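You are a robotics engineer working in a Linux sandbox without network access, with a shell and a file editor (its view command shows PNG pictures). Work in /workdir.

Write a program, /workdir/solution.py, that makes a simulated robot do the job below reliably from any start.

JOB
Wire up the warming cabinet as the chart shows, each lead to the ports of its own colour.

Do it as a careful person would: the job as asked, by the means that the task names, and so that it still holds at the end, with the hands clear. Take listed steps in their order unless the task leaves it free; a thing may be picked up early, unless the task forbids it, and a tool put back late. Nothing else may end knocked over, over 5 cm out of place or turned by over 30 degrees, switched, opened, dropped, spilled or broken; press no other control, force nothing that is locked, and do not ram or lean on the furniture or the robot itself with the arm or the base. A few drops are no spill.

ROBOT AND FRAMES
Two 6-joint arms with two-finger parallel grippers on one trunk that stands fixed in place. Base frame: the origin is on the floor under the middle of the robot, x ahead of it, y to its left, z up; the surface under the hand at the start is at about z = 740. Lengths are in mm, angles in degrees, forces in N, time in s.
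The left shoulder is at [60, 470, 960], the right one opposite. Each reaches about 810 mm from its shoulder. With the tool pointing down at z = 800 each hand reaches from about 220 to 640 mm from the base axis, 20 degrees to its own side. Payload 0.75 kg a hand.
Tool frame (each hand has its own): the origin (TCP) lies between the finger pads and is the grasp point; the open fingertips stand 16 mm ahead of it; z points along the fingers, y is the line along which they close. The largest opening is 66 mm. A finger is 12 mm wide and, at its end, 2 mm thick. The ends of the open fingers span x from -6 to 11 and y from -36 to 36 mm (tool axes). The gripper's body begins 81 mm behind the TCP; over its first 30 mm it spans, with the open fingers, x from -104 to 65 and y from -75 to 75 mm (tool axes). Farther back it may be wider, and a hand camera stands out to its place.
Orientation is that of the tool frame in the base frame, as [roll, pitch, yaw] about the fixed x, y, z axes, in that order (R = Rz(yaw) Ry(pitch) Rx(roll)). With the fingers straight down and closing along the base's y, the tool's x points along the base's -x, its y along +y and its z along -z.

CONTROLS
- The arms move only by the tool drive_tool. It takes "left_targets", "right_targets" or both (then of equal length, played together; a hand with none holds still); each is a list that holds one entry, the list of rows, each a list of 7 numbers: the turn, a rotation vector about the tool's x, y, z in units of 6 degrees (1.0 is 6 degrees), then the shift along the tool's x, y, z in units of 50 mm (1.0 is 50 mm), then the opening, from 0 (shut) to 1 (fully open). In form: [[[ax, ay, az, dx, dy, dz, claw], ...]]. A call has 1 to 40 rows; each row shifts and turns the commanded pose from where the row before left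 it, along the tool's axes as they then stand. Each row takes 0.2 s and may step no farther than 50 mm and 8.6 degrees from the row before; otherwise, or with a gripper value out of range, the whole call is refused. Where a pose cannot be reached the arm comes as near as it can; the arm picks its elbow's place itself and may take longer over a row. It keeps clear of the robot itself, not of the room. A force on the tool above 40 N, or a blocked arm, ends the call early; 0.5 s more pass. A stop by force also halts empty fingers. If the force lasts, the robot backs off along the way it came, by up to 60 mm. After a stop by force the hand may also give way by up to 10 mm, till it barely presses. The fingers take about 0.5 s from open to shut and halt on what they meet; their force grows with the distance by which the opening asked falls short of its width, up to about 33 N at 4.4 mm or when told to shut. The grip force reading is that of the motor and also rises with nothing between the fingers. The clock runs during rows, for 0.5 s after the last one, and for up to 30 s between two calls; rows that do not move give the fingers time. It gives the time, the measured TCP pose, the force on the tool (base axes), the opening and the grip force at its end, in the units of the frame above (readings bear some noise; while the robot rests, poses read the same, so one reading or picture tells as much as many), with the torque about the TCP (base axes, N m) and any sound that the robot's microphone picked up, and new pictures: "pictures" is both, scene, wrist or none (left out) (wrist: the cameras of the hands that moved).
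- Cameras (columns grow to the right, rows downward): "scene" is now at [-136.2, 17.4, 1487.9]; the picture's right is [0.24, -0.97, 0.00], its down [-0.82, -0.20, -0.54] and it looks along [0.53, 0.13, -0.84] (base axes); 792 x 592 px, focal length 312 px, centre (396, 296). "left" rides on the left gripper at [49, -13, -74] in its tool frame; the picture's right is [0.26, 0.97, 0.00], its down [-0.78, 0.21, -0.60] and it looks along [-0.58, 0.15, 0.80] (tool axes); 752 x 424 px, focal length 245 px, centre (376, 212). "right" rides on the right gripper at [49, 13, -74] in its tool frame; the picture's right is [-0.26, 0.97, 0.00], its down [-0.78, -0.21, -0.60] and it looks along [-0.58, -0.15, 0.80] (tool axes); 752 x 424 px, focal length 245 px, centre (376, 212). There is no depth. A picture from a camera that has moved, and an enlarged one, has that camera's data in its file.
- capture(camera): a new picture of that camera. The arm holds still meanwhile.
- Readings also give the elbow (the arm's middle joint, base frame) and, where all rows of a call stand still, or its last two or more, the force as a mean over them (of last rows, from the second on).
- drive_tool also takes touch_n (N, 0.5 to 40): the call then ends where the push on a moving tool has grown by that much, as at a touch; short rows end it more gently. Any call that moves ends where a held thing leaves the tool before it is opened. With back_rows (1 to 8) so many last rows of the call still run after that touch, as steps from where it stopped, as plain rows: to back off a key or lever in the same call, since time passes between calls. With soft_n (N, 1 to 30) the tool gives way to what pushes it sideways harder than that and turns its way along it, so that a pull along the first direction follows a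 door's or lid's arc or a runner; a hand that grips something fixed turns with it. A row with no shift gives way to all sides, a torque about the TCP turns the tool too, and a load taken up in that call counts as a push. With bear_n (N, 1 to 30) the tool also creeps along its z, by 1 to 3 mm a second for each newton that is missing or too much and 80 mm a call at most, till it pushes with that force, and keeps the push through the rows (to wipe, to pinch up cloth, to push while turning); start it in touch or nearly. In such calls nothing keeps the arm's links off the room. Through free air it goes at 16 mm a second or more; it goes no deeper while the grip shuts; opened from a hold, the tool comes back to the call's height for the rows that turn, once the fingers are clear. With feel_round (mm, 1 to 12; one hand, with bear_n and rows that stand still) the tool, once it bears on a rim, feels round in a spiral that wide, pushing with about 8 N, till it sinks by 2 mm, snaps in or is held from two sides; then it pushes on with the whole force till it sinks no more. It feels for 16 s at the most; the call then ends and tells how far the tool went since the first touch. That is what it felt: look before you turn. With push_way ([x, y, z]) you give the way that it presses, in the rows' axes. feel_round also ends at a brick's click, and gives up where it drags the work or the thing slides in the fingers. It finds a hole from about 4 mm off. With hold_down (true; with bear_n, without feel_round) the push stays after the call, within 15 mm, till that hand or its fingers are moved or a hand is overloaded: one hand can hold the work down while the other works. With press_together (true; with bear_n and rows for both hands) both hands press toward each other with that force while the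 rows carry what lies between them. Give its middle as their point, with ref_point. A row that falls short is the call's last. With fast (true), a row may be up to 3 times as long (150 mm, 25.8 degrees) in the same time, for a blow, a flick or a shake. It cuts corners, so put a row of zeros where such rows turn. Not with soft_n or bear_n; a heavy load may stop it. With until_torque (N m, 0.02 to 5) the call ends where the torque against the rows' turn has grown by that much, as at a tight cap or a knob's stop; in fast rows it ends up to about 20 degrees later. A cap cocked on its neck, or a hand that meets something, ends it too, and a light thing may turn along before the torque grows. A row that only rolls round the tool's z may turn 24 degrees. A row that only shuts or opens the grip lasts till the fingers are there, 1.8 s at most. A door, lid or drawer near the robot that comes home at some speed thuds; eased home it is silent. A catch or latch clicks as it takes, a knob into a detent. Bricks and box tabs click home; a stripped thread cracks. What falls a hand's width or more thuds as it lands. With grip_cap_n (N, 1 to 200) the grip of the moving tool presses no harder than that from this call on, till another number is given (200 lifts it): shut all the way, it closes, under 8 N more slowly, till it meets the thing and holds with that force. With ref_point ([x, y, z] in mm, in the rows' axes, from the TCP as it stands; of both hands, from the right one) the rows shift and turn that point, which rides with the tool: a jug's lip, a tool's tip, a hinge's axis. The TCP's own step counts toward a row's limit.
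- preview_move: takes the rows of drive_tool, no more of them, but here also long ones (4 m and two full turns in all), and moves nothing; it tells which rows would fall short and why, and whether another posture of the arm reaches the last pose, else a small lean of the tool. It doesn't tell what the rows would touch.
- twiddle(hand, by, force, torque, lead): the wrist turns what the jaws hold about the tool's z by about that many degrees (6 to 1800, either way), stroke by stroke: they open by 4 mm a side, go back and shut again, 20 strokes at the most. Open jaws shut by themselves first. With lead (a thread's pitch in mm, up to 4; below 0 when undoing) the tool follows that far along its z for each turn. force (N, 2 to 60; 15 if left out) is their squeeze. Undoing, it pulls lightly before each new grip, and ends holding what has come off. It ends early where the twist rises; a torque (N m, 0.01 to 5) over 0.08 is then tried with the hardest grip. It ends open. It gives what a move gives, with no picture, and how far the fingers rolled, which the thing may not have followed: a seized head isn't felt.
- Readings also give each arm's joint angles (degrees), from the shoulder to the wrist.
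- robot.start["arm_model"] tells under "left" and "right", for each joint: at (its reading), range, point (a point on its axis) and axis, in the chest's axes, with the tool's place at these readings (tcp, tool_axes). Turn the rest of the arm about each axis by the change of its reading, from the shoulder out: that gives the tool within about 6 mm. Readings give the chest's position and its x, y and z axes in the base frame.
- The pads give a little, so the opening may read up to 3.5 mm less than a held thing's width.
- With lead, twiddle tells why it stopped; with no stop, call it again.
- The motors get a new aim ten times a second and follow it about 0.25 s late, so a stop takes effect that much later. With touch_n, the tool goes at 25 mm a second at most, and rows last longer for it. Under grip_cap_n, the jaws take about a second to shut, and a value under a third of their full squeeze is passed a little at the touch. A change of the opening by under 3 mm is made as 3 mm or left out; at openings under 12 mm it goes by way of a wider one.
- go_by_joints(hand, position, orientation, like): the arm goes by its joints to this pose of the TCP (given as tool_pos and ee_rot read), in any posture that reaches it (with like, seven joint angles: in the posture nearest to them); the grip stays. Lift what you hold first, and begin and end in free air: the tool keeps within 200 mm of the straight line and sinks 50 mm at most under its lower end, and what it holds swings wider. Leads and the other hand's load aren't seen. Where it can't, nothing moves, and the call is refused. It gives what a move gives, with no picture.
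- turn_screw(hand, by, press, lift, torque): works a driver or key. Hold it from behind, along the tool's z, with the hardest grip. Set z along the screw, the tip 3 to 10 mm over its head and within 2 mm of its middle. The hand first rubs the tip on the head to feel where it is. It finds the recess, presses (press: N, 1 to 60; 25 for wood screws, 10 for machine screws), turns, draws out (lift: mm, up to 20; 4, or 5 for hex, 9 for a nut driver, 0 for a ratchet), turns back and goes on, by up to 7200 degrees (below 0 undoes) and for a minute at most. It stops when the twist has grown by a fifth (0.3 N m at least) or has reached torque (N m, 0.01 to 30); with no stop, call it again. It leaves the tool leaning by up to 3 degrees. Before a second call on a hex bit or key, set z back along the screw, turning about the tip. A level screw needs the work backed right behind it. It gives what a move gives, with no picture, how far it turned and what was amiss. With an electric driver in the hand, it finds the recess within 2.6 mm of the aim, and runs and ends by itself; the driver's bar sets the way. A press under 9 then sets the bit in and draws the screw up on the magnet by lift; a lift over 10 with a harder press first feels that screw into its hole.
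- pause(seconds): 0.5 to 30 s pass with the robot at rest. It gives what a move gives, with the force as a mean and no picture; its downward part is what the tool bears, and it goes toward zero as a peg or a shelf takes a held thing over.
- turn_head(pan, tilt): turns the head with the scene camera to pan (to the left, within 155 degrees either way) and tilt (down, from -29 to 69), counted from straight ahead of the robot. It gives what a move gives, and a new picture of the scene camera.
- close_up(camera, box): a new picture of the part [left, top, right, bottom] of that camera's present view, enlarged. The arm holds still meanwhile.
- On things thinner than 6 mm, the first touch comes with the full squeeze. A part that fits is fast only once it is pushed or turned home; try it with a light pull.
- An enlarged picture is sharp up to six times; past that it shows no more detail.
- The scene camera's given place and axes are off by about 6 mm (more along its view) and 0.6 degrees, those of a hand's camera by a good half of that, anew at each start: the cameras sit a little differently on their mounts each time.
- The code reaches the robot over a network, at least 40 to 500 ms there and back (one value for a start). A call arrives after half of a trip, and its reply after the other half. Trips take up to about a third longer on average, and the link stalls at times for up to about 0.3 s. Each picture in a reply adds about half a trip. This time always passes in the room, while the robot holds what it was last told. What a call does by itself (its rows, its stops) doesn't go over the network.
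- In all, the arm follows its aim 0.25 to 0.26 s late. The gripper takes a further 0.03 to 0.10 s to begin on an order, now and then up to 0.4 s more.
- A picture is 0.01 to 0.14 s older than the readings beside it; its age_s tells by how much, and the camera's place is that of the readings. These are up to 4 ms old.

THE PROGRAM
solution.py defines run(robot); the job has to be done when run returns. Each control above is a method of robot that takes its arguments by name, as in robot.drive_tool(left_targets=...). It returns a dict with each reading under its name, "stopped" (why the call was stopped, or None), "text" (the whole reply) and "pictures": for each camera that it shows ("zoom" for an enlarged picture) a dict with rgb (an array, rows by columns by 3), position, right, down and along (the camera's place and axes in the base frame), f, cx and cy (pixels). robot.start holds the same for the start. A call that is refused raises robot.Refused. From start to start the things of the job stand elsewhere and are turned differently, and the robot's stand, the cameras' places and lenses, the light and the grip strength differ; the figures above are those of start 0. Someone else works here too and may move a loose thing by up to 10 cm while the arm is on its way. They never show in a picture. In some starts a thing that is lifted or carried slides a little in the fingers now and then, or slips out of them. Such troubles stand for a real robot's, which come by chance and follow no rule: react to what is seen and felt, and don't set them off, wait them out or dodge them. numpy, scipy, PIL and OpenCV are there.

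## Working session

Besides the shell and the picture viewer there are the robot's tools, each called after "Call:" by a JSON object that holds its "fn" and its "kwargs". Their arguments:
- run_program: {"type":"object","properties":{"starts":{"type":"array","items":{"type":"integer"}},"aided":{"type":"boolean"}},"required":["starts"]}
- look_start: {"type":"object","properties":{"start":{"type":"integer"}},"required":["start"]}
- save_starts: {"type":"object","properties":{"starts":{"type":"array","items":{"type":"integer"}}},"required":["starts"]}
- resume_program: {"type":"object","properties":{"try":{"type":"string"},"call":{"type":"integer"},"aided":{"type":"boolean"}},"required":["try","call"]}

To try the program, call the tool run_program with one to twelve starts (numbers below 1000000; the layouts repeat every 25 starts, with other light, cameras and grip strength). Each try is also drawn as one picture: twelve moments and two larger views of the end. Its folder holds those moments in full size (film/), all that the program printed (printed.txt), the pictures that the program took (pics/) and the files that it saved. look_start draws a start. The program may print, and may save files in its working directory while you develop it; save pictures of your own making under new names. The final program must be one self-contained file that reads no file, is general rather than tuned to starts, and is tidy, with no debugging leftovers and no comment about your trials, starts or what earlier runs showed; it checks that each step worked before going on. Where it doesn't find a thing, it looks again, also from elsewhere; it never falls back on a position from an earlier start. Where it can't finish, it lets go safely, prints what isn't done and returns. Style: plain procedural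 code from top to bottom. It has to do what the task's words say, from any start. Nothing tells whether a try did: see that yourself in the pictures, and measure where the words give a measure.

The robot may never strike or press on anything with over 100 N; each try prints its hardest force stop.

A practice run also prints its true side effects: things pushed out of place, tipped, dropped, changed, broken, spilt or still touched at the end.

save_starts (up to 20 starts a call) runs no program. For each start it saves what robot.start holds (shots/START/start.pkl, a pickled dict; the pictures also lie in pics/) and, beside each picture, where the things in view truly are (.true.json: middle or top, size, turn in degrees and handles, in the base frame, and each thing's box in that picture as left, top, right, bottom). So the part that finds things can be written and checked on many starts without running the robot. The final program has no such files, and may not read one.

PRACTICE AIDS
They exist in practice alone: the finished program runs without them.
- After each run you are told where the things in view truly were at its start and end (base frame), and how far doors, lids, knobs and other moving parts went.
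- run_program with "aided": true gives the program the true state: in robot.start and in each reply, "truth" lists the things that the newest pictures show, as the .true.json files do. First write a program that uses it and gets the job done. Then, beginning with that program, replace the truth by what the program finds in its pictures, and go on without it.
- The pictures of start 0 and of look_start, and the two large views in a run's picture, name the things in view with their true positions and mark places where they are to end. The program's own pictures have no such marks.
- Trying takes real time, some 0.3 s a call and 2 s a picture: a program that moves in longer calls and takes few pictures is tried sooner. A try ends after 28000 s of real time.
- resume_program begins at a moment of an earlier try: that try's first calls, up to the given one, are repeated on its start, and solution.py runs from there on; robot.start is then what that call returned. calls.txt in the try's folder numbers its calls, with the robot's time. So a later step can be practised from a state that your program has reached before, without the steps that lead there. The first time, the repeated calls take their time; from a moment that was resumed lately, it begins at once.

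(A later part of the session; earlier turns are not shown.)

```bash
cd /workdir && cat src/f_cal.py src/g_plan.py; cat dev/trace.py; cat dev/sum.py; cat dev/b.sh
```

```text
# ------------------------------------------------------------- calibration

def fit_camera(arm, view):
    """The camera's place and axes on the hand from a picture of the open fingertips, or None."""
    given = arm.given_camera
    view.position, view.axes = given.position, given.axes
    value = as_hsv(view.rgb)[..., 2]
    dark = (value < 0.55 * np.median(value[:120, 250:500])).astype(np.uint8)
    edges = edge_points(view, contours_of(cv2.morphologyEx(dark, cv2.MORPH_OPEN, disc(5)), 3000))
    fingers = [finger_body(arm.gap, side, 30) for side in (1, -1)]
    tips = [edges[np.linalg.norm(edges - project(view, finger[0]), axis=1) < 0.17 * view.f] for finger in fingers]
    if min(len(tip) for tip in tips) < 40:
        return None

    def misses(x):
        view.position, view.axes = given.position + x[:3], given.axes @ turn([0, 0, x[3]])
        return [outside_by(view, finger, tip) for finger, tip in zip(fingers, tips)]

    x = robust_fit(lambda x: np.concatenate([*misses(x), np.full(16, x[3] / 2)]), np.zeros(4), (20, 6, 2, 0.7))
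    agreeing = min(np.mean(np.abs(miss) < 1.2) for miss in misses(x))
    trace("camera", arm.name, x, agreeing)
    if agreeing < 0.7 or np.linalg.norm(x[:3]) > 20:
        return None
    return SimpleNamespace(position=view.position, axes=view.axes, f=given.f, centre=given.centre)


def calibrate_camera(robot, arm):
    """Show the camera the open fingertips against the bench, at other places where the background disturbs."""
    set_gap(robot, arm, FULL_GAP)
    for x, y, tilt in ((320, 220, -10), (300, 320, -15), (290, 140, -20), (320, 420, -10), (300, 520, -15),
                       (300, 260, -25)):
        go_to_posture(robot, arm, nearest_posture(arm, np.array([x, y * arm.side, 930.0]), hand_axes(0, tilt)))
        position, axes = tool_pose(arm)
        camera = fit_camera(arm, hand_view(robot, arm, position + axes @ [3, 0, 14], 2.6))
        if camera:
            arm.camera = camera
            return True
    return False


def from_head(arm, ports, point):
    """A place seen by the head, corrected by how the arm has measured the nearest port."""
    index = min(arm.ports, key=lambda index: np.linalg.norm(ports[index].centre - point), default=None)
    return point if index is None else point + arm.ports[index][:3] - ports[index].centre


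def port_pose(arm, ports, index):
    """Centre and inward axis of a port, as this arm has measured it or else as the head has."""
    if index in arm.ports:
        return arm.ports[index][:3], heading(arm.ports[index][3])
    return from_head(arm, ports, ports[index].centre), heading(0)


def sight_ports(arm, view, ports, reach):
    """Measure the whole rings of empty ports in a picture and keep them for the calibration."""
    seen = []
    for index, port in enumerate(ports):
        centre, axis = port_pose(arm, ports, index)
        if port.filled or np.any(np.abs(project(view, centre)[0] - view.rgb.shape[1::-1] / np.array(2.0)) > [450, 300]):
            continue
        for middle, pixels in blobs_near(view, port.colour, centre, (200, 1100), reach):
            pixels = clear_of_fingers(arm, view, pixels)
            if len(pixels) < 30:
                continue
            guess = view.position + ray(view, middle) * np.linalg.norm(centre - view.position)
            at, normal, agreeing = fit_round_body(view, pixels, [RING], guess, axis, [0.01, 0.01, 0.01, 0.1, 0.1])
            trace("ring", index, at, yaw_pitch(normal), agreeing)
            if agreeing > 0.8 * 2 * math.pi * RING_RADIUS * (1 + normal @ ray(view, middle)) / 2 \
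                    and angle_between(normal, axis) < 15 and np.linalg.norm(at - centre) < reach:
                arm.sightings.append((view.q, index, view.axes.T @ (at - view.position), view.axes.T @ normal))
                seen.append(index)
                break
    return seen


def fit_joint_offsets(arm, ports):
    """The joint offsets and port poses that best explain all sightings of this arm."""
    indices = sorted({sighting[1] for sighting in arm.sightings})
    rough = np.array([np.append(ports[index].centre, 0.0) for index in indices])

    def residuals(x):
        poses = x[6:].reshape(-1, 4)
        out = [x[:6] / [1.0, 1.0, 1.0, 5.0, 5.0, 5.0], ((poses - rough) / [12.0, 12.0, 4.0, 1.5]).ravel(),
               (poses[:, 2] - poses[:, 2].mean()) / 1.0]
        for q, index, centre, normal in arm.sightings:
            position, axes, _ = chain(arm, q + x[:6])
            camera_axes = axes @ arm.camera.axes
            pose = poses[indices.index(index)]
            miss = camera_axes.T @ (pose[:3] - position - axes @ arm.camera.position) - centre
            out.append((miss - 0.7 * (miss @ unit(centre)) * unit(centre)) / 0.3)
            out.append(np.degrees(camera_axes.T @ heading(pose[3]) - normal) / 1.5)
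        return np.concatenate(out)

    guess = [arm.ports.get(index, pose) for index, pose in zip(indices, rough)]
    fit = least_squares(residuals, np.r_[arm.offset, np.ravel(guess)], loss="soft_l1", f_scale=2.0, max_nfev=20)
    arm.offset = fit.x[:6]
    arm.ports = dict(zip(indices, fit.x[6:].reshape(-1, 4)))
    arm.face = np.median([pose[0] for pose in arm.ports.values()])
    trace("offsets", arm.name, arm.offset, len(arm.sightings), np.sqrt(np.mean(fit.fun ** 2)), arm.ports)


def look_at(robot, arm, point, yaw, tilt, distance, spin=0.0):
    """Bring the hand camera to that distance from a point, facing it."""
    axes = hand_axes(yaw, tilt) @ turn([0, 0, spin])
    q = nearest_posture(arm, point - axes @ (arm.camera.position + distance * arm.camera.axes[:, 2]), axes)
    return q is not None and abs(q[4]) > 12 and go_to_posture(robot, arm, q) and set_gap(robot, arm, FULL_GAP)


def calibrate_joints(robot, arm, ports):
    """Look at the ports on the arm's own side from several postures."""
    own = sorted(range(len(ports)), key=lambda index: -arm.side * ports[index].centre[1])
    arm.face, views = np.median([port.centre[0] for port in ports]) - 15, 0
    for index, yaw, tilt, spin in ((1, -10, 10, 0), (1, -35, 30, 0), (1, 25, 25, 0), (0, 0, 35, 0),
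                                   (2, -15, 35, 0), (1, -10, 10, 25), (0, -20, 15, 0), (2, -30, 15, 0)):
        centre = port_pose(arm, ports, own[index])[0]
        if views < 6 and look_at(robot, arm, centre, yaw * arm.side, tilt, 215.0, spin * arm.side):
            if sight_ports(arm, hand_view(robot, arm, centre, 2.5), ports, 55.0):
                views += 1
                fit_joint_offsets(arm, ports)
    park(robot, arm)
    return views >= 3


def measure_port(robot, arm, ports, index):
    """Make sure that this arm has seen a port for itself."""
    for yaw, tilt in ((-15, 25), (-35, 25), (10, 15)):
        centre = port_pose(arm, ports, index)[0]
        if index not in arm.ports and look_at(robot, arm, centre, yaw * arm.side, tilt, 215.0):
            if sight_ports(arm, hand_view(robot, arm, centre, 2.5), ports, 25.0):
                fit_joint_offsets(arm, ports)
    return index in arm.ports


# ---------------------------------------------------------------- planning

def turned_in_grip(plug, grip):
    """A lying plug as it ends up when fingers that stand askew close on it."""
    axis = turn(grip.skew * UP) @ plug.axis
    return SimpleNamespace(colour=plug.colour, centre=plug.centre + grip.ahead * (plug.axis - axis), axis=axis)


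def grasp_pose(plug, grip):
    """Tool pose with the fingertips on both sides of a plug's barrel, just clear of a bench under it."""
    axes = hand_axes(yaw_pitch(plug.axis)[0] + grip.skew, grip.tilt)
    tip_over_bench = 0.8 + 5 * math.sin(math.radians(grip.tilt))
    point = FINGERTIP - [0, 0, (PLUG_RADIUS - tip_over_bench) / math.cos(math.radians(grip.tilt))]
    return plug.centre + grip.ahead * plug.axis - axes @ point, axes


def stand_off(position, axes, height):
    """The pose drawn back along the fingers till it is higher by so much."""
    return position + axes[:, 2] * height / axes[2, 2], axes


def hover_pose(plug, grip):
    """The pose from which the hand camera sees a lying plug well."""
    position, axes = grasp_pose(plug, grip)
    return position + HOVER_HEIGHT * UP - 1.6 * max(0.0, grip.tilt - 30) * turned_in_grip(plug, grip).axis, axes


def in_tool(colour, centre, axis, position, axes):
    """A plug's centre, axis and tip in the axes of the tool that holds it."""
    centre, axis = axes.T @ (centre - position), axes.T @ axis
    return SimpleNamespace(colour=colour, centre=centre, axis=axis,
                           tip=centre + (PLUG_HALF + PIN_LENGTH[colour]) * axis)


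def holding_pose(held, target, depth, rise=0.0):
    """Tool pose that lays the held plug along the target's axis, with its tip that deep past the target."""
    across = unit(np.array([0.0, 1.0, 0.0]) - held.axis[1] * held.axis)
    frame = np.column_stack([held.axis, across, np.cross(held.axis, across)])
    axes = turn(target.roll * target.axis) @ axis_frame(target.axis) @ frame.T
    return target.centre + depth * target.axis + rise * UP - axes @ held.tip, axes


def seated_plugs(arm, ports):
    """Points along the plugs that are in their ports."""
    poses = [port_pose(arm, ports, index) for index, port in enumerate(ports) if port.filled]
    return np.reshape([centre - out * axis for centre, axis in poses for out in range(0, 37, 4)], (-1, 3))


def way_up(held, position, axes, obstacles):
    """Poses that lift a held plug, first drawing it back where it lies under one that is in its port."""
    plug = position + np.linspace(2 * held.centre - held.tip, held.tip, 8) @ axes.T
    over = [x for x, y, _ in obstacles if np.linalg.norm(plug[:, :2] - [x, y], axis=1).min() < 22]
    back = np.array([plug[:, 0].max() + 14 - min(over, default=math.inf), 0.0, 0.0]).clip(0)
    return [(position - back + height * UP, axes) for height in ([8.0, CARRY_HEIGHT] if over else [CARRY_HEIGHT])]


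def way_to_port(held, target):
    return [holding_pose(held, target, CARRY_DEPTH, CARRY_HEIGHT + PLUG_RADIUS - PORT_HEIGHT),
            holding_pose(held, target, CARRY_DEPTH), holding_pose(held, target, PIN_LENGTH[held.colour])]


def way_to_bench(held, target):
    return [holding_pose(held, target, 0.0, CARRY_HEIGHT), holding_pose(held, target, 0.0, 2.5)]


def clear_of_boxes(arm, ports, poses):
    """The row of boxes ends a little past the outer ports; the taller cabinet begins right of the green one."""
    places = np.array([port_pose(arm, ports, index)[0] for index in range(len(ports))])
    green = next(place for place, port in zip(places, ports) if port.colour == "green")
    x, y, z = np.vstack([position + HAND_CORNERS @ axes.T for position, axes in poses]).T
    before = x < np.interp(-y, -places[:, 1], places[:, 0]) - 2
    beside = (y > places[0, 1] + 78) | (y < places[-1, 1] - 55)
    return np.all(before | beside | (z > np.where(y < green[1] - 70, CABINET_TOP, BOX_TOP)))


def clear_of_plugs(obstacles, position, axes):
    """The narrowly opened fingers make a wedge that has to stay off the plugs in their ports."""
    x, y, z = ((obstacles - position) @ axes - FINGERTIP).T
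    outside = np.max([z, x - 5 + 0.163 * z, 0.369 * z - 5 - x, np.abs(y) - 15 + 0.532 * z], axis=0)
    return np.all(outside > PLUG_RADIUS + 1)


def strain(arm, q, poses):
    """How awkward the straight ways from q through the poses are; infinite where the arm can't follow."""
    path = [q]
    for pose in poses:
        line = line_of_joints(arm, path[-1], *pose, 30.0)
        if line is None:
            return math.inf
        path += line
        position, axes, _ = chain(arm, path[-1])
        corners = position + HAND_CORNERS @ axes.T
        if np.any((corners[:, 0] < PLATFORM_X) & (corners[:, 2] < PLATFORM_Z)):
            return math.inf
    wrist, elbow = np.abs(np.array(path)[:, [4, 2]]).min(0)
    return math.inf if wrist < 6 else max(0.0, 20 - wrist) ** 2 / 25 + max(0.0, 80 - elbow) / 12


def as_seen_by(arm, ports, plug):
    return SimpleNamespace(colour=plug.colour, centre=from_head(arm, ports, plug.centre), axis=plug.axis)


def overhang(ports, index, place):
    """From 0 to 1, how much a plug in this port and its lead would hang over a plug that lies at that place."""
    port = ports[index]
    other_end = [other.centre[1] for other in ports if other.colour == port.colour and other is not port]
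    side = 1 if other_end and other_end[0] > port.centre[1] else -1
    back = np.linspace(5, 195, 20)
    lead = port.centre[:2] + np.column_stack([-back, side * 130 * (back / 200) ** 4])
    return max(0.0, np.max(1 - np.linalg.norm(lead - place[:2], axis=1) / np.where(back < 30, 85, 45)))


def free_place(ports, plug, index):
    """A place on the bench near a plug's port, off other leads and out from under the other ports."""
    patch = np.stack(np.meshgrid(span(26, 2), span(22, 2), [0]), -1).reshape(-1, 3)
    foot = ports[index].centre - (PORT_HEIGHT - PLUG_RADIUS) * UP

    def cost(place):
        return (10 * sum(overhang(ports, other, place) ** 2 for other in range(len(ports)) if other != index)
                + 30 * map_values(plug.coloured, place + patch).mean()
                + abs(place[1] - foot[1]) / 100 + np.linalg.norm(place - plug.centre) / 200)

    return min((foot + [x, y, 0] for x in (-60, -85) for y in span(110, 10)), key=cost)


def extra_effort(arm, grip, tries):
    """Grips like those that were tried before count as harder."""
    return sum(3 * (arm is tried.arm and abs(grip.tilt - tried.grip.tilt) <= 5 and grip.skew == tried.grip.skew)
               + (grip.to_port == tried.grip.to_port) for tried in tries if tried)


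def plan_job(arms, ports, plug, index, grips):
    """The easiest of these ways to take a plug to its port or to a free place on the bench; None if there is none."""
    options = [(grip.effort + extra_effort(arm, grip, ports[index].tries), arm, grip) for grip in grips for arm in arms]
    place = free_place(ports, plug, index) + PLUG_HALF * heading(0)
    best = None
    for effort, arm, grip in sorted(options, key=lambda option: option[0]):
        if best and effort >= best.cost:
            break
        centre, axis = port_pose(arm, ports, index)
        target = SimpleNamespace(centre=centre if grip.to_port else from_head(arm, ports, place), axis=axis,
                                 roll=grip.roll)
        lying, obstacles = as_seen_by(arm, ports, plug), seated_plugs(arm, ports)
        taking, hover, turned = grasp_pose(lying, grip), hover_pose(lying, grip), turned_in_grip(lying, grip)
        held = in_tool(plug.colour, turned.centre, turned.axis, *taking)
        poses = [hover, stand_off(*taking, ENTRY_HEIGHT), taking, *way_up(held, *taking, obstacles),
                 *(way_to_port if grip.to_port else way_to_bench)(held, target)]
        if not (clear_of_boxes(arm, ports, poses) and clear_of_plugs(obstacles, *taking)):
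            continue
        for q in postures_for(arm, hover[0] + ARRIVE_HEIGHT * UP, hover[1]):
            cost = effort + strain(arm, q, poses) + np.abs(q[[3, 5]]).max() / 200
            if cost < (best.cost if best else math.inf):
                best = SimpleNamespace(cost=cost, arm=arm, q=q, grip=grip, target=target, obstacles=obstacles)
    return best


def pair_up(ports, plugs):
    """Loose plugs with the empty ports of their colour, matched so that no lead crosses itself."""
    pairs = []
    for colour in HUES:
        empty = [index for index, port in enumerate(ports) if port.colour == colour and not port.filled]
        loose = sorted((plug for plug in plugs if plug.colour == colour), key=lambda plug: -plug.centre[1])
        if len(loose) == len(empty):
            pairs += zip(loose, empty)
        elif empty:
            pairs += [(plug, min(empty, key=lambda index: np.linalg.norm(ports[index].centre - plug.centre)))
                      for plug in loose]
    return [(plug, index) for plug, index in pairs if len(ports[index].tries) < MOST_TRIES]


def awkwardness(ports, plugs, plug, index):
    """Low for a plug that lies free, and whose lead will neither sweep over another plug nor come to hang over one."""
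    port = ports[index]
    others = [other.centre for other in plugs if other is not plug]
    covers = np.array([overhang(ports, index, other) for other in others])
    sweeps = sum((other[1] - plug.centre[1]) * (other[1] - port.centre[1]) < 0 for other in others)
    return (np.sum(3 * covers + 8 * (covers > 0.5)) + sweeps + 8 * plug.clutter
            + (port.centre[0] - plug.centre[0]) / 200 + 2 * len(port.tries))


def next_move(ports, plugs):
    """The plug to take next, its port and the grips for it. A plug that another would cover is laid aside first."""
    pairs = pair_up(ports, plugs)
    plug, index = min(pairs, key=lambda pair: awkwardness(ports, plugs, *pair))
    for other, other_index in pairs:
        if other is not plug and overhang(ports, index, other.centre) > 0.5 and len(ports[other_index].tries) < 3:
            return other, other_index, BENCH_GRIPS
    return plug, index, PORT_GRIPS + BENCH_GRIPS


import pickle
np.set_printoptions(precision=2, suppress=True, linewidth=220)
def _fmt(a):
    if isinstance(a, (float, np.floating)): return '%.2f' % a
    if isinstance(a, (list, tuple)) and a and isinstance(a[0], (float, np.floating)): return str(np.array(a))
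    return str(a).replace('array', '').replace('\n', ' ')
def trace(*a):
    with open('trace.txt', 'a') as f: f.write(' '.join(_fmt(x) for x in a) + '\n')
class Spy:
    def __init__(s, robot): s.__dict__['r'] = robot; s.__dict__['n'] = [0]
    def __getattr__(s, k):
        v = getattr(s.r, k)
        if k in ('start', 'Refused'): return v
        def call(**kw):
            try: out = v(**kw)
            except s.r.Refused as e:
                trace('   #%d' % s.n[0], k, 'REFUSED', str(e)[:300]); raise
            s.n[0] += 1
            extra = [l for l in out['text'].split('\n') if not l.startswith(('t:', 'left_', 'right_', 'chest', 'head pan', 'left joints', 'right joints')) and 'times; it has' not in l and not l.startswith('stops so far')]
            if extra or out['stopped']: trace('   #%d' % s.n[0], k, out.get('t'), extra, [out.get(h + w) for h in ('left', 'right') for w in ('_tool_pos', '_joint angles', '_wrist_force')] if out['stopped'] else '')
            return out
        return call
_hv = hand_view
_views = [0]
def hand_view(robot, arm, point, times):
    v = _hv(robot, arm, point, times); _views[0] += 1
    cv2.imwrite('v%03d.png' % _views[0], v.rgb[:, :, ::-1])
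    d = {k: x for k, x in vars(v).items() if k != 'rgb'}; d.update(gap=arm.gap, point=point, hand=arm.name)
    pickle.dump(d, open('v%03d.pkl' % _views[0], 'wb'))
    trace('view', _views[0], 'call', robot.n[0])
    return v
_drive = drive
_log = []
def drive(robot, arm, aims, rest=1, **options):
    q0, a0 = arm.q, arm.aim
    ok = _drive(robot, arm, aims, rest, **options)
    _log.append(dict(n=robot.n[0], hand=arm.name, q0=q0, a0=a0, q=arm.q, aim=arm.aim, F=arm.force, T=np.array(arm.reply[arm.name + '_wrist_torque']), J=chain(arm, arm.q)[2], rows=len(aims), opt=options, gap=arm.gap))
    pickle.dump(_log, open('drives.pkl', 'wb'))
    return ok
_lj = line_of_joints
_st = stroke
def stroke(robot, arm, position, axes, step=10.0, learn=0.4):
    if _lj(arm, arm.q, position, axes, step) is None: trace('   #%d' % robot.n[0], 'NO IK', arm.q, position)
    return _st(robot, arm, position, axes, step, learn)
_mb = map_bench
_maps = [0]
def map_bench(views):
    b = _mb(views); _maps[0] += 1; cv2.imwrite('map%02d.jpg' % _maps[0], b[:, :, ::-1]); return b
_run = run
def run(robot):
    _run(Spy(robot))
import sys,glob,re,numpy as np
def nums(l): return [float(x) for x in re.findall(r'-?\d+\.?\d*',l)]
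mode=sys.argv[1]
for pat in sys.argv[2:]:
  for run in sorted(glob.glob(f'/workdir/runs/{pat}*'),key=lambda r:(r.split('/')[-1][:3],int(r.split('start')[1]))):
    try: L=open(run+'/trace.txt').read().split('\n')
    except: continue
    idx=[i for i,l in enumerate(L) if l.startswith('PLAN')]+[len(L)]
    out=[]
    for a,b in zip(idx,idx[1:]):
        B=L[a:b]; h=B[0].split()
        P=[nums(l) for l in B if l.startswith('push')]
        snap=any('snap' in l for l in B)
        nl=sum(l.startswith('line -1.5') for l in B); nh=sum(l.startswith('port') for l in B)
        res=[l for l in B if l.startswith('RESULT')]
        if mode=='push':
            if P: print(run[-10:],h[1],h[3],' '.join('%.1f/%.0f/%.0f'%(p[1],p[0],np.linalg.norm(p[4:7])) for p in P[-5:]),snap)
        else:
            ok=res and res[0].endswith('True'); bench='bench' in B[0]
            if not ok or nh>1 or nl>3 or bench or h[5]!='0' or sum(l.startswith('lying') for l in B)>1: out.append('%s%s@%s:L%d(%s t%s s%s %s%s looks%d lines%d)'%(h[1],h[2],h[-1],a+1,h[3][0],h[4],h[5],'bench ' if bench else '','ok' if ok else 'FAIL',nh,nl))
    if mode!='push':
        ex=[l.strip()[:40] for l in L if (l.startswith('   #') and 'snap' not in l) or l.startswith('NOPLAN')]
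        S=[nums(l) for l in L if l.startswith('seat True')]
        print(run.split('/')[-1],len(idx)-1,'plans;',' '.join(out[:8]),ex[:5] if ex else '','seats',len(S),'maxgap %.1f'%max([s[1] for s in S],default=0))
cd /workdir; cat src/[a-z]_*.py dev/trace.py > solution.py
```

```bash
cd /workdir && python3 dev/sum.py s 023; python3 dev/sum.py push 023_start14 023_start21; grep -n "stopped\|#" runs/023_start14/trace.txt | grep -v snap | cut -c1-400 | head -20; grep -n "stopped\|#" runs/023_start21/trace.txt | grep -v snap | cut -c1-400 | head
```

```text
023_start12 7 plans; orange5@327:L297(r t35 s-15 ok looks1 lines1)  seats 7 maxgap 1.7
023_start14 9 plans; red0@55:L55(l t30 s0 FAIL looks3 lines5) orange5@335:L301(r t40 s0 bench ok looks0 lines0) orange5@407:L361(r t40 s-15 ok looks1 lines1) ["#91 drive_tool 127.20 ['stopped in row 3", "#93 drive_tool 130.70 ['stopped in row 6", "#94 drive_tool 132.10 ['stopped in row 3"] seats 7 maxgap 1.3
023_start17 7 plans;   seats 7 maxgap 1.2
023_start21 7 plans; red0@55:L56(l t30 s15 ok looks1 lines1) blue3@262:L243(l t30 s0 ok looks2 lines3) ["#296 drive_tool 366.90 ['stopped in row "] seats 7 maxgap 1.4
023_start23 8 plans; orange5@269:L242(r t50 s0 bench ok looks0 lines0) blue6@300:L266(r t45 s0 ok looks3 lines5) orange5@366:L326(r t40 s15 ok looks1 lines1)  seats 7 maxgap 1.6
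023_start24 7 plans; orange5@317:L290(r t30 s-15 ok looks2 lines3)  seats 7 maxgap 1.2
23_start14 red left 6.4/15/36 8.0/17/37 10.5/18/34 13.7/17/31 13.7/17/4 False
23_start14 green right 7.5/6/20 8.0/8/22 8.4/10/26 9.3/12/27 11.6/14/27 True
23_start14 blue right 4.4/7/21 5.2/9/25 5.2/11/23 7.8/14/22 9.7/13/27 True
23_start14 orange left 3.8/3/28 4.6/4/29 6.4/6/29 7.7/7/29 9.0/8/31 True
23_start14 red left 3.7/3/20 4.5/5/21 5.5/6/21 8.2/8/24 10.2/8/27 True
23_start14 red left 3.3/8/24 4.2/11/26 4.4/12/31 6.4/14/28 8.1/15/31 True
23_start14 blue right 5.1/4/21 5.9/6/26 6.3/8/28 8.3/10/25 9.8/10/28 True
23_start14 orange right 2.3/2/18 3.4/4/20 3.9/5/25 6.5/7/23 8.4/7/24 True
23_start21 red left 2.7/1/15 4.4/3/16 5.5/4/24 7.2/5/19 9.0/6/22 True
23_start21 green right 9.3/8/29 9.5/9/23 9.7/11/24 12.4/14/26 14.0/14/28 True
23_start21 blue right 3.2/1/19 4.6/2/21 4.9/3/26 6.1/6/26 7.7/7/25 True
23_start21 orange right 4.4/3/18 5.0/4/24 5.4/6/25 6.9/8/24 8.5/9/24 True
23_start21 orange left 3.8/5/18 4.4/7/22 5.9/8/22 7.4/9/24 9.2/10/28 True
23_start21 blue left 3.8/8/32 3.9/10/23 4.1/13/23 4.8/15/38 8.3/17/33 True
23_start21 red left 5.2/4/28 5.6/6/29 5.8/8/28 7.6/10/29 10.2/11/30 True
92:   #91 drive_tool 127.20 ['stopped in row 3 (left hand): the force on the tool passed its limit at 40 N (the readings are from after the stop); the commanded pose is now the measured one'] [[427.7, 220.9, 792.0], [44.2, 26.4, 0.0, 116.7, 120.4, -26.8, -86.7], [-1.1, 0.1, 3.4], [316.0, -474.5, 1049.7], [0.4, -19.0, 0.0, 111.6, -1.7, 88.1, -0.9], [-3.9, -1.2, -4.9]]
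94:   #93 drive_tool 130.70 ['stopped in row 6 (left hand): the force on the tool passed its limit at 40 N (the readings are from after the stop); the commanded pose is now the measured one'] [[425.2, 221.3, 795.7], [44.6, 25.6, 0.0, 118.0, 116.9, -26.6, -83.6], [0.7, 4.1, -4.8], [316.0, -474.5, 1049.7], [0.4, -19.0, 0.0, 111.6, -1.7, 88.1, -0.9], [-0.9, 0.5, -1.6]]
95:   #94 drive_tool 132.10 ['stopped in row 3 (left hand): the force on the tool passed its limit at 40 N (the readings are from after the stop); the commanded pose is now the measured one'] [[419.2, 221.3, 798.7], [45.5, 24.6, 0.0, 119.4, 115.0, -26.8, -81.0], [-16.1, 11.1, 8.1], [316.0, -474.5, 1049.7], [0.4, -19.0, 0.0, 111.6, -1.7, 88.1, -0.9], [-1.4, -0.2, -1.5]]
278:   #296 drive_tool 366.90 ['stopped in row 3 (left hand): the force on the tool passed its limit at 40 N (the readings are from after the stop); the commanded pose is now the measured one'] [[474.4, 18.4, 790.7], [54.3, 54.6, 0.0, 58.3, -27.0, 53.6, 65.6], [-3.9, 4.7, 3.0], [316.1, -468.3, 1053.1], [-0.1, -19.4, 0.0, 111.3, 0.6, 88.1, 1.8], [-4.6, -0.3, -4.9]]
```

```bash
cd /workdir && sed -n 55,125p runs/023_start14/trace.txt | cut -c1-200; echo ......; sed -n 262,305p runs/023_start21/trace.txt | cut -c1-200
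```

```text
PLAN red 0 left 30 0 0 3.00 1.19 [  38.8     1.58  130.45  143.03  -27.48 -123.49] port 185 [398.09 268.17 747.  ] [436.31 218.6  778.44] call 55
view 15 call 59
lying [381.62 276.81 745.76] [-10.15  -0.09] 234.36 expected [385.76 276.71 745.44]
settle [-0.83  1.53 -2.71]
settle [ 0.74  1.16 -0.72]
settle [-1.1   0.27 -0.16]
grasp 12.60 [-7.5  6.6  6.6]
carry [ 1.68 -1.32  0.7 ] [ 5.5 -4.7 -9.1]
carry [ 0.81 -0.57 -0.03] [-0.5  0.8 -6.5]
carry [-0.01 -1.3   0.31] [-0.7 -0.9 -7.9]
view 16 call 67
held [ 6.2   0.12 10.44] [  0.37 -30.93] 167.78
carry [ 0.26 -1.15 -0.16] [-7.1  8.1  3.5]
carry [-0.3  -1.76  0.93] [-6.9  9.1  3.2]
carry [ 0.36 -1.47 -0.37] [-6.2 10.1  2.9]
carry [-1.49  1.94 -1.18] [-5.7  7.8  4.6]
carry [ 0.15 -0.17 -0.58] [ 2.1 -2.2  4.4]
settle [ 1.12 -1.12  0.22]
view 17 call 74
held [ 6.2   0.12 10.45] [  0.3  -30.93] 154.43
port [435.86 219.72 778.46] [-0.46  1.12  0.01] 157.54
line -9.00 [-10.19   0.24  -1.37]
line -5.00 [-5.68  1.1  -0.2 ]
line -1.50 [-1.99 -0.5  -0.96]
push 0.00 [ 0.36  0.13 -0.51] [-9.5  7.5  5.4] 12.60
push 0.15 [ 1.82  0.05 -0.32] [-12.8  10.1   6.4] 12.60
push 1.19 [ 3.14  0.04 -0.5 ] [-14.3   8.3   9.6] 12.60
push 2.37 [ 3.55  0.34 -0.49] [-19.    8.9   9. ] 12.60
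push 4.46 [ 4.6   0.17 -0.31] [-21.3  11.7   9.6] 12.60
push 5.91 [ 5.11  0.02 -0.5 ] [-24.1  11.6  12.2] 12.60
push 7.90 [ 5.33 -0.02 -0.74] [-26.1  11.6   8.8] 12.60
push 10.18 [ 5.43  0.03 -0.84] [-29.1  14.3   8.6] 12.60
push 12.58 [ 5.94  0.16 -1.15] [-32.2  13.5   9.4] 12.60
push 14.57 [ 6.44  0.59 -1.36] [-32.6  12.1   8.3] 12.60
push 16.57 [ 7.98  0.47 -1.43] [-34.   13.9   6.9] 12.60
push 17.53 [10.52  0.83 -1.37] [-31.7  10.7   7.7] 12.60
push 17.49 [13.68  0.91 -1.1 ] [-28.9   8.5   5. ] 12.60
   #91 drive_tool 127.20 ['stopped in row 3 (left hand): the force on the tool passed its limit at 40 N (the readings are from after the stop); the commanded pose is now the measured one'] [[427.7, 22
push 16.83 [13.72 -0.11 -1.02] [-1.1  0.1  3.4] 12.60
   #93 drive_tool 130.70 ['stopped in row 6 (left hand): the force on the tool passed its limit at 40 N (the readings are from after the stop); the commanded pose is now the measured one'] [[425.2, 22
   #94 drive_tool 132.10 ['stopped in row 3 (left hand): the force on the tool passed its limit at 40 N (the readings are from after the stop); the commanded pose is now the measured one'] [[419.2, 22
settle [-19.99  -0.26  -5.96]
view 18 call 95
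held [ 6.54  0.06 13.6 ] [  0.31 -37.1 ] 165.88
port [434.46 223.14 781.17] [-1.4   3.42  2.72] 43.12
line -9.00 [5.06 0.02 5.75]
line -5.00 [ 5.3  -0.38  4.61]
line -1.50 [ 5.28 -0.34  4.15]
line -9.00 [-7.14 -0.05  3.36]
line -5.00 [-4.02 -1.24 -0.52]
line -1.50 [-3.44 -1.27 -2.22]
line -9.00 [-7.03 -3.95  1.23]
line -5.00 [-5.05  0.47 -0.85]
line -1.50 [-3.56 -0.23 -3.47]
line -9.00 [-6.24 -0.73  1.83]
line -5.00 [-5.43 -0.67 -0.29]
line -1.50 [-4.45 -0.51 -2.92]
settle [-6.96 -0.37 -4.2 ]
settle [-1.37  1.46 -1.12]
view 19 call 115
held [ 1.63  0.05 17.89] [ -0.26 -13.74] 151.41
port [439.03 223.26 785.2 ] [3.17 3.54 6.74] 45.15
RESULT red 0 False
PLAN green 4 right 30 0 0 3.00 0.42 [ 63.07  27.68  90.44 -35.58  54.94  84.3 ] port 185 [366.64 -80.2  747.  ] [449.03 -84.97 780.52] call 126
view 20 call 130
lying [370.2  -73.07 747.03] [-2.95  0.71] 244.80 expected [371.68 -71.76 747.52]
settle [0.75 1.08 5.46]
settle [-0.17  0.57 -0.13]
settle [0.52 0.94 0.33]
grasp 12.60 [-4.9 -8.8  5.4]
carry [2.45 2.08 6.52] [ 6.   9.9 -7.3]
......
settle [ 0.   -0.62  2.69]
settle [-0.    0.42  1.21]
view 32 call 284
held [ 3.8   0.08 13.35] [ -1.26 -28.8 ] 151.82
port [495.49  14.94 779.78] [-0.06  0.43 -0.47] 161.07
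line -9.00 [-10.27   0.6   -1.2 ]
line -5.00 [-5.88  0.38  0.15]
line -1.50 [-2.36  0.08  0.11]
push 0.00 [-0.36  0.03  0.11] [-10.9  14.    3.2] 11.80
push 0.50 [ 1.54 -0.36 -0.09] [-17.2  19.1   4. ] 11.80
push 1.10 [ 2.62 -0.24 -0.28] [-19.5  20.8   6.2] 11.80
push 2.52 [ 2.7  -0.33 -0.43] [-18.7  17.2   7. ] 11.80
push 4.94 [ 3.88 -0.31 -0.32] [-23.9  21.4   6.3] 11.80
push 6.26 [ 4.15 -0.34 -0.38] [-24.4  21.6   6.8] 11.80
push 8.49 [ 4.25 -0.34 -0.38] [-21.   11.1   7. ] 11.80
push 10.89 [ 4.63 -0.27 -0.54] [-22.4  12.5   6.5] 11.80
   #296 drive_tool 366.90 ['stopped in row 3 (left hand): the force on the tool passed its limit at 40 N (the readings are from after the stop); the commanded pose is now the measured one'] [[474.4, 1
push 13.02 [ 5.  -0.3 -0.7] [-3.9  4.7  3. ] 11.80
settle [ -3.37   4.42 -15.52]
settle [ -3.04   2.7  -11.18]
settle [-1.89  1.76 -8.09]
settle [-0.08  2.68 -3.45]
view 33 call 303
held [ 4.33  0.54 14.35] [ -1.56 -34.01] 101.45
port [495.92  14.6  779.73] [ 0.43 -0.34 -0.05] 121.57
line -9.00 [-8.07 -2.37  3.5 ]
line -5.00 [-3.97 -0.11  3.01]
line -1.50 [-0.5  -1.24  1.22]
line -9.00 [-8.19 -0.18  1.93]
line -5.00 [-4.67 -0.08  1.84]
line -1.50 [-1.07  0.43  0.07]
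push 0.00 [ 0.23  0.28 -0.53] [-11.3  16.3   2.9] 11.80
push 1.20 [ 0.91  0.8  -0.93] [-11.9  16.9   2.4] 11.80
push 3.03 [ 1.87  1.12 -0.84] [-13.5  13.8   4.2] 11.80
push 4.57 [ 2.27  1.07 -0.84] [-18.3  16.5   5.3] 11.80
push 6.66 [ 3.46  0.89 -1.09] [-21.8  19.    5.7] 11.80
push 7.98 [ 3.83  0.9  -1.14] [-24.5  20.3   6.6] 11.80
push 10.10 [ 3.92  0.92 -1.09] [-19.4  10.9   4.3] 11.80
push 12.52 [ 4.11  0.72 -1.1 ] [-20.1  10.6   4.5] 11.80
push 14.83 [ 4.79  0.93 -0.96] [-31.6  19.9   5.8] 11.80
   #320 drive_tool 398.90 ['heard: snap'] 
push 16.65 [ 8.3   0.88 -1.15] [-28.7  15.5   2.3] 11.80
RESULT blue 3 True
PLAN red 1 left 30 0 0 3.00 0.47 [ 49.61  21.92 100.04 -34.56  56.73  93.42] port 185 [412.85 197.78 747.  ] [494.86 114.49 780.2 ] call 328
```

```bash
cd /workdir && sed -n 278,322p runs/023_start23/trace.txt | cut -c1-160; echo ....; sed -n 302,330p runs/023_start24/trace.txt | cut -c1-160; ls runs/023_start14 | head -20; head -c 600 runs/023_start14/calls.txt
```

```text
carry [1.12 0.02 1.42] [ 8.   3.4 -9. ]
carry [ 0.63 -0.78  0.94] [ 8.3  4.  -9.5]
carry [ 0.22  0.7  -0.16] [ 8.9  3.3 -7.3]
carry [ 1.09 -0.61  0.07] [-6.9 -1.2  7.5]
carry [0.85 0.19 0.61] [-6.3 -3.1  8.1]
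settle [ 0.74 -0.55  0.44]
view 35 call 319
held [ 6.92  0.06 10.47] [ -0.24 -44.95] 150.17
port [ 454.44 -403.91  780.39] [ 6.76 -0.94 -1.8 ] 94.64
line -9.00 [-9.2   0.66 -0.18]
line -5.00 [-5.92  0.4  -0.52]
line -1.50 [-3.43  1.02 -1.1 ]
line -9.00 [-8.35 -0.11 -0.53]
line -5.00 [-5.87  0.93 -0.91]
line -1.50 [-3.86  0.82 -1.07]
line -9.00 [-6.95 -0.95  1.5 ]
line -5.00 [-5.49  0.91  0.1 ]
line -1.50 [-3.02  0.76 -0.17]
push 0.00 [-1.98  0.89 -0.69] [-22.1  -1.1  14. ] 12.60
push 1.46 [-1.76  1.18 -1.36] [-24.9  -1.2  13.2] 12.60
push 3.75 [-1.57  1.22 -1.8 ] [-28.3  -1.7  17.5] 12.60
push 6.06 [-1.59  1.23 -2.15] [-30.9  -1.6  13.7] 12.60
settle [-1.62  0.21 -1.09]
view 36 call 338
held [ 7.21  0.07 10.21] [  0.19 -38.8 ] 157.96
port [ 458.52 -404.71  780.14] [ 4.08 -0.8  -0.25] 61.45
line -9.00 [-8.65 -0.96 -0.77]
line -5.00 [-6.11 -0.77 -0.38]
line -1.50 [-3.2   0.9  -0.57]
push 0.00 [-2.94  0.96 -1.46] [-23.3  -3.1  13.6] 12.60
push 2.24 [-2.66  1.03 -2.16] [-25.9  -2.2  12.3] 12.60
push 4.45 [-2.18  1.27 -2.1 ] [-24.3  -2.2  13.9] 12.60
push 6.48 [-2.03  1.16 -2.49] [-31.6  -3.   12.1] 12.60
settle [-0.73  1.33 -0.26]
view 37 call 349
held [ 7.56  0.06 10.06] [  0.13 -31.45] 164.35
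port [ 447.48 -402.98  781.33] [-6.97  0.93  0.94] 93.59
line -9.00 [-8.92 -0.69 -0.37]
line -5.00 [-4.41 -0.03  1.13]
line -1.50 [-1.18 -0.55 -0.02]
push 0.00 [ 1.02  0.2  -0.22] [-10.6  -3.    6.1] 12.60
push 0.29 [ 2.32  0.16 -0.33] [-13.   -2.2   7.7] 12.60
push 1.49 [ 3.22  0.19 -0.65] [-17.   -1.3   7.8] 12.60
push 3.10 [ 4.4   0.16 -0.53] [-22.2  -1.8  10.5] 12.60
push 5.92 [ 5.91  0.   -0.7 ] [-27.7  -3.2  11.8] 12.60
....
carry [0.54 2.1  2.14] [-7.2 -4.8  3. ]
carry [0.73 0.88 1.51] [-6.1 -5.3  2.9]
carry [-1.35  1.41  0.05] [-7.2 -4.3  3.4]
carry [0.8  1.72 1.34] [-6.1 -4.7  4.4]
carry [0.76 1.79 1.26] [-6.2 -6.3  3.3]
carry [1.39 0.61 1.37] [-6.1 -4.8  3.7]
carry [-1.56 -0.43 -1.22] [-7.1 -4.2  5.9]
carry [-0.91  1.04  0.62] [0.7 1.3 3.5]
settle [0.43 0.47 1.  ]
view 36 call 339
held [ 6.62 -0.03 10.73] [  0.4 -29.9] 153.26
port [ 507.25 -296.39  780.48] [ 5.51 -0.72 -0.96] 98.78
line -9.00 [-9.65 -0.25 -0.25]
line -5.00 [-4.79 -0.31  1.02]
line -1.50 [-1.71 -0.37  1.17]
line -9.00 [-8.59  0.88 -1.02]
line -5.00 [-4.56  0.02 -0.51]
line -1.50 [-2.28 -0.04 -0.43]
push 0.00 [-1.68 -0.02 -0.56] [-17.8  -6.5   9. ] 12.20
push 1.90 [-1.27 -0.02 -0.64] [-21.3  -7.7   8.3] 12.20
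push 3.99 [-0.77 -0.02 -0.94] [-20.7  -3.1   8.6] 12.20
push 5.98 [-0.57  0.01 -1.1 ] [-26.7  -7.7  10.5] 12.20
settle [ 0.28  0.78 -0.11]
view 37 call 354
held [ 6.77 -0.07 10.99] [ -0.45 -25.02] 158.59
port [ 502.1  -296.06  781.7 ] [-5.15  0.33  1.22] 155.43
line -9.00 [-8.82  0.16  0.01]
line -5.00 [-4.9   0.35 -0.63]
line -1.50 [-1.42  0.34 -0.23]
calls.txt
drives.pkl
film
film.png
map01.jpg
map02.jpg
map03.jpg
map04.jpg
map05.jpg
map06.jpg
map07.jpg
map08.jpg
map09.jpg
map10.jpg
map11.jpg
pics
printed.txt
solution.py
trace.txt
v001.pkl
1 1.1 s drive_tool
2 2.9 s go_by_joints
3 3.2 s close_up
4 5.2 s go_by_joints
5 6.5 s drive_tool
6 7.9 s go_by_joints
7 8.2 s close_up
8 10.2 s go_by_joints
9 11.6 s turn_head
10 12.1 s close_up
11 12.6 s close_up
12 13.0 s close_up
13 15.7 s go_by_joints
14 16.9 s drive_tool
15 17.4 s close_up
16 19.6 s go_by_joints
17 20.8 s drive_tool
18 21.1 s close_up
19 23.8 s go_by_joints
20 24.9 s drive_tool
21 25.3 s close_up
22 28.1 s go_by_joints
23 29.3 s drive_tool
24 29.6 s close_up
25 31.8 s go_by_joints
26 33.0 s drive_tool
27 33.3 s close_up
28 35.7 s go_by_joints
29 36.9 s drive_tool
30 37.3 
```

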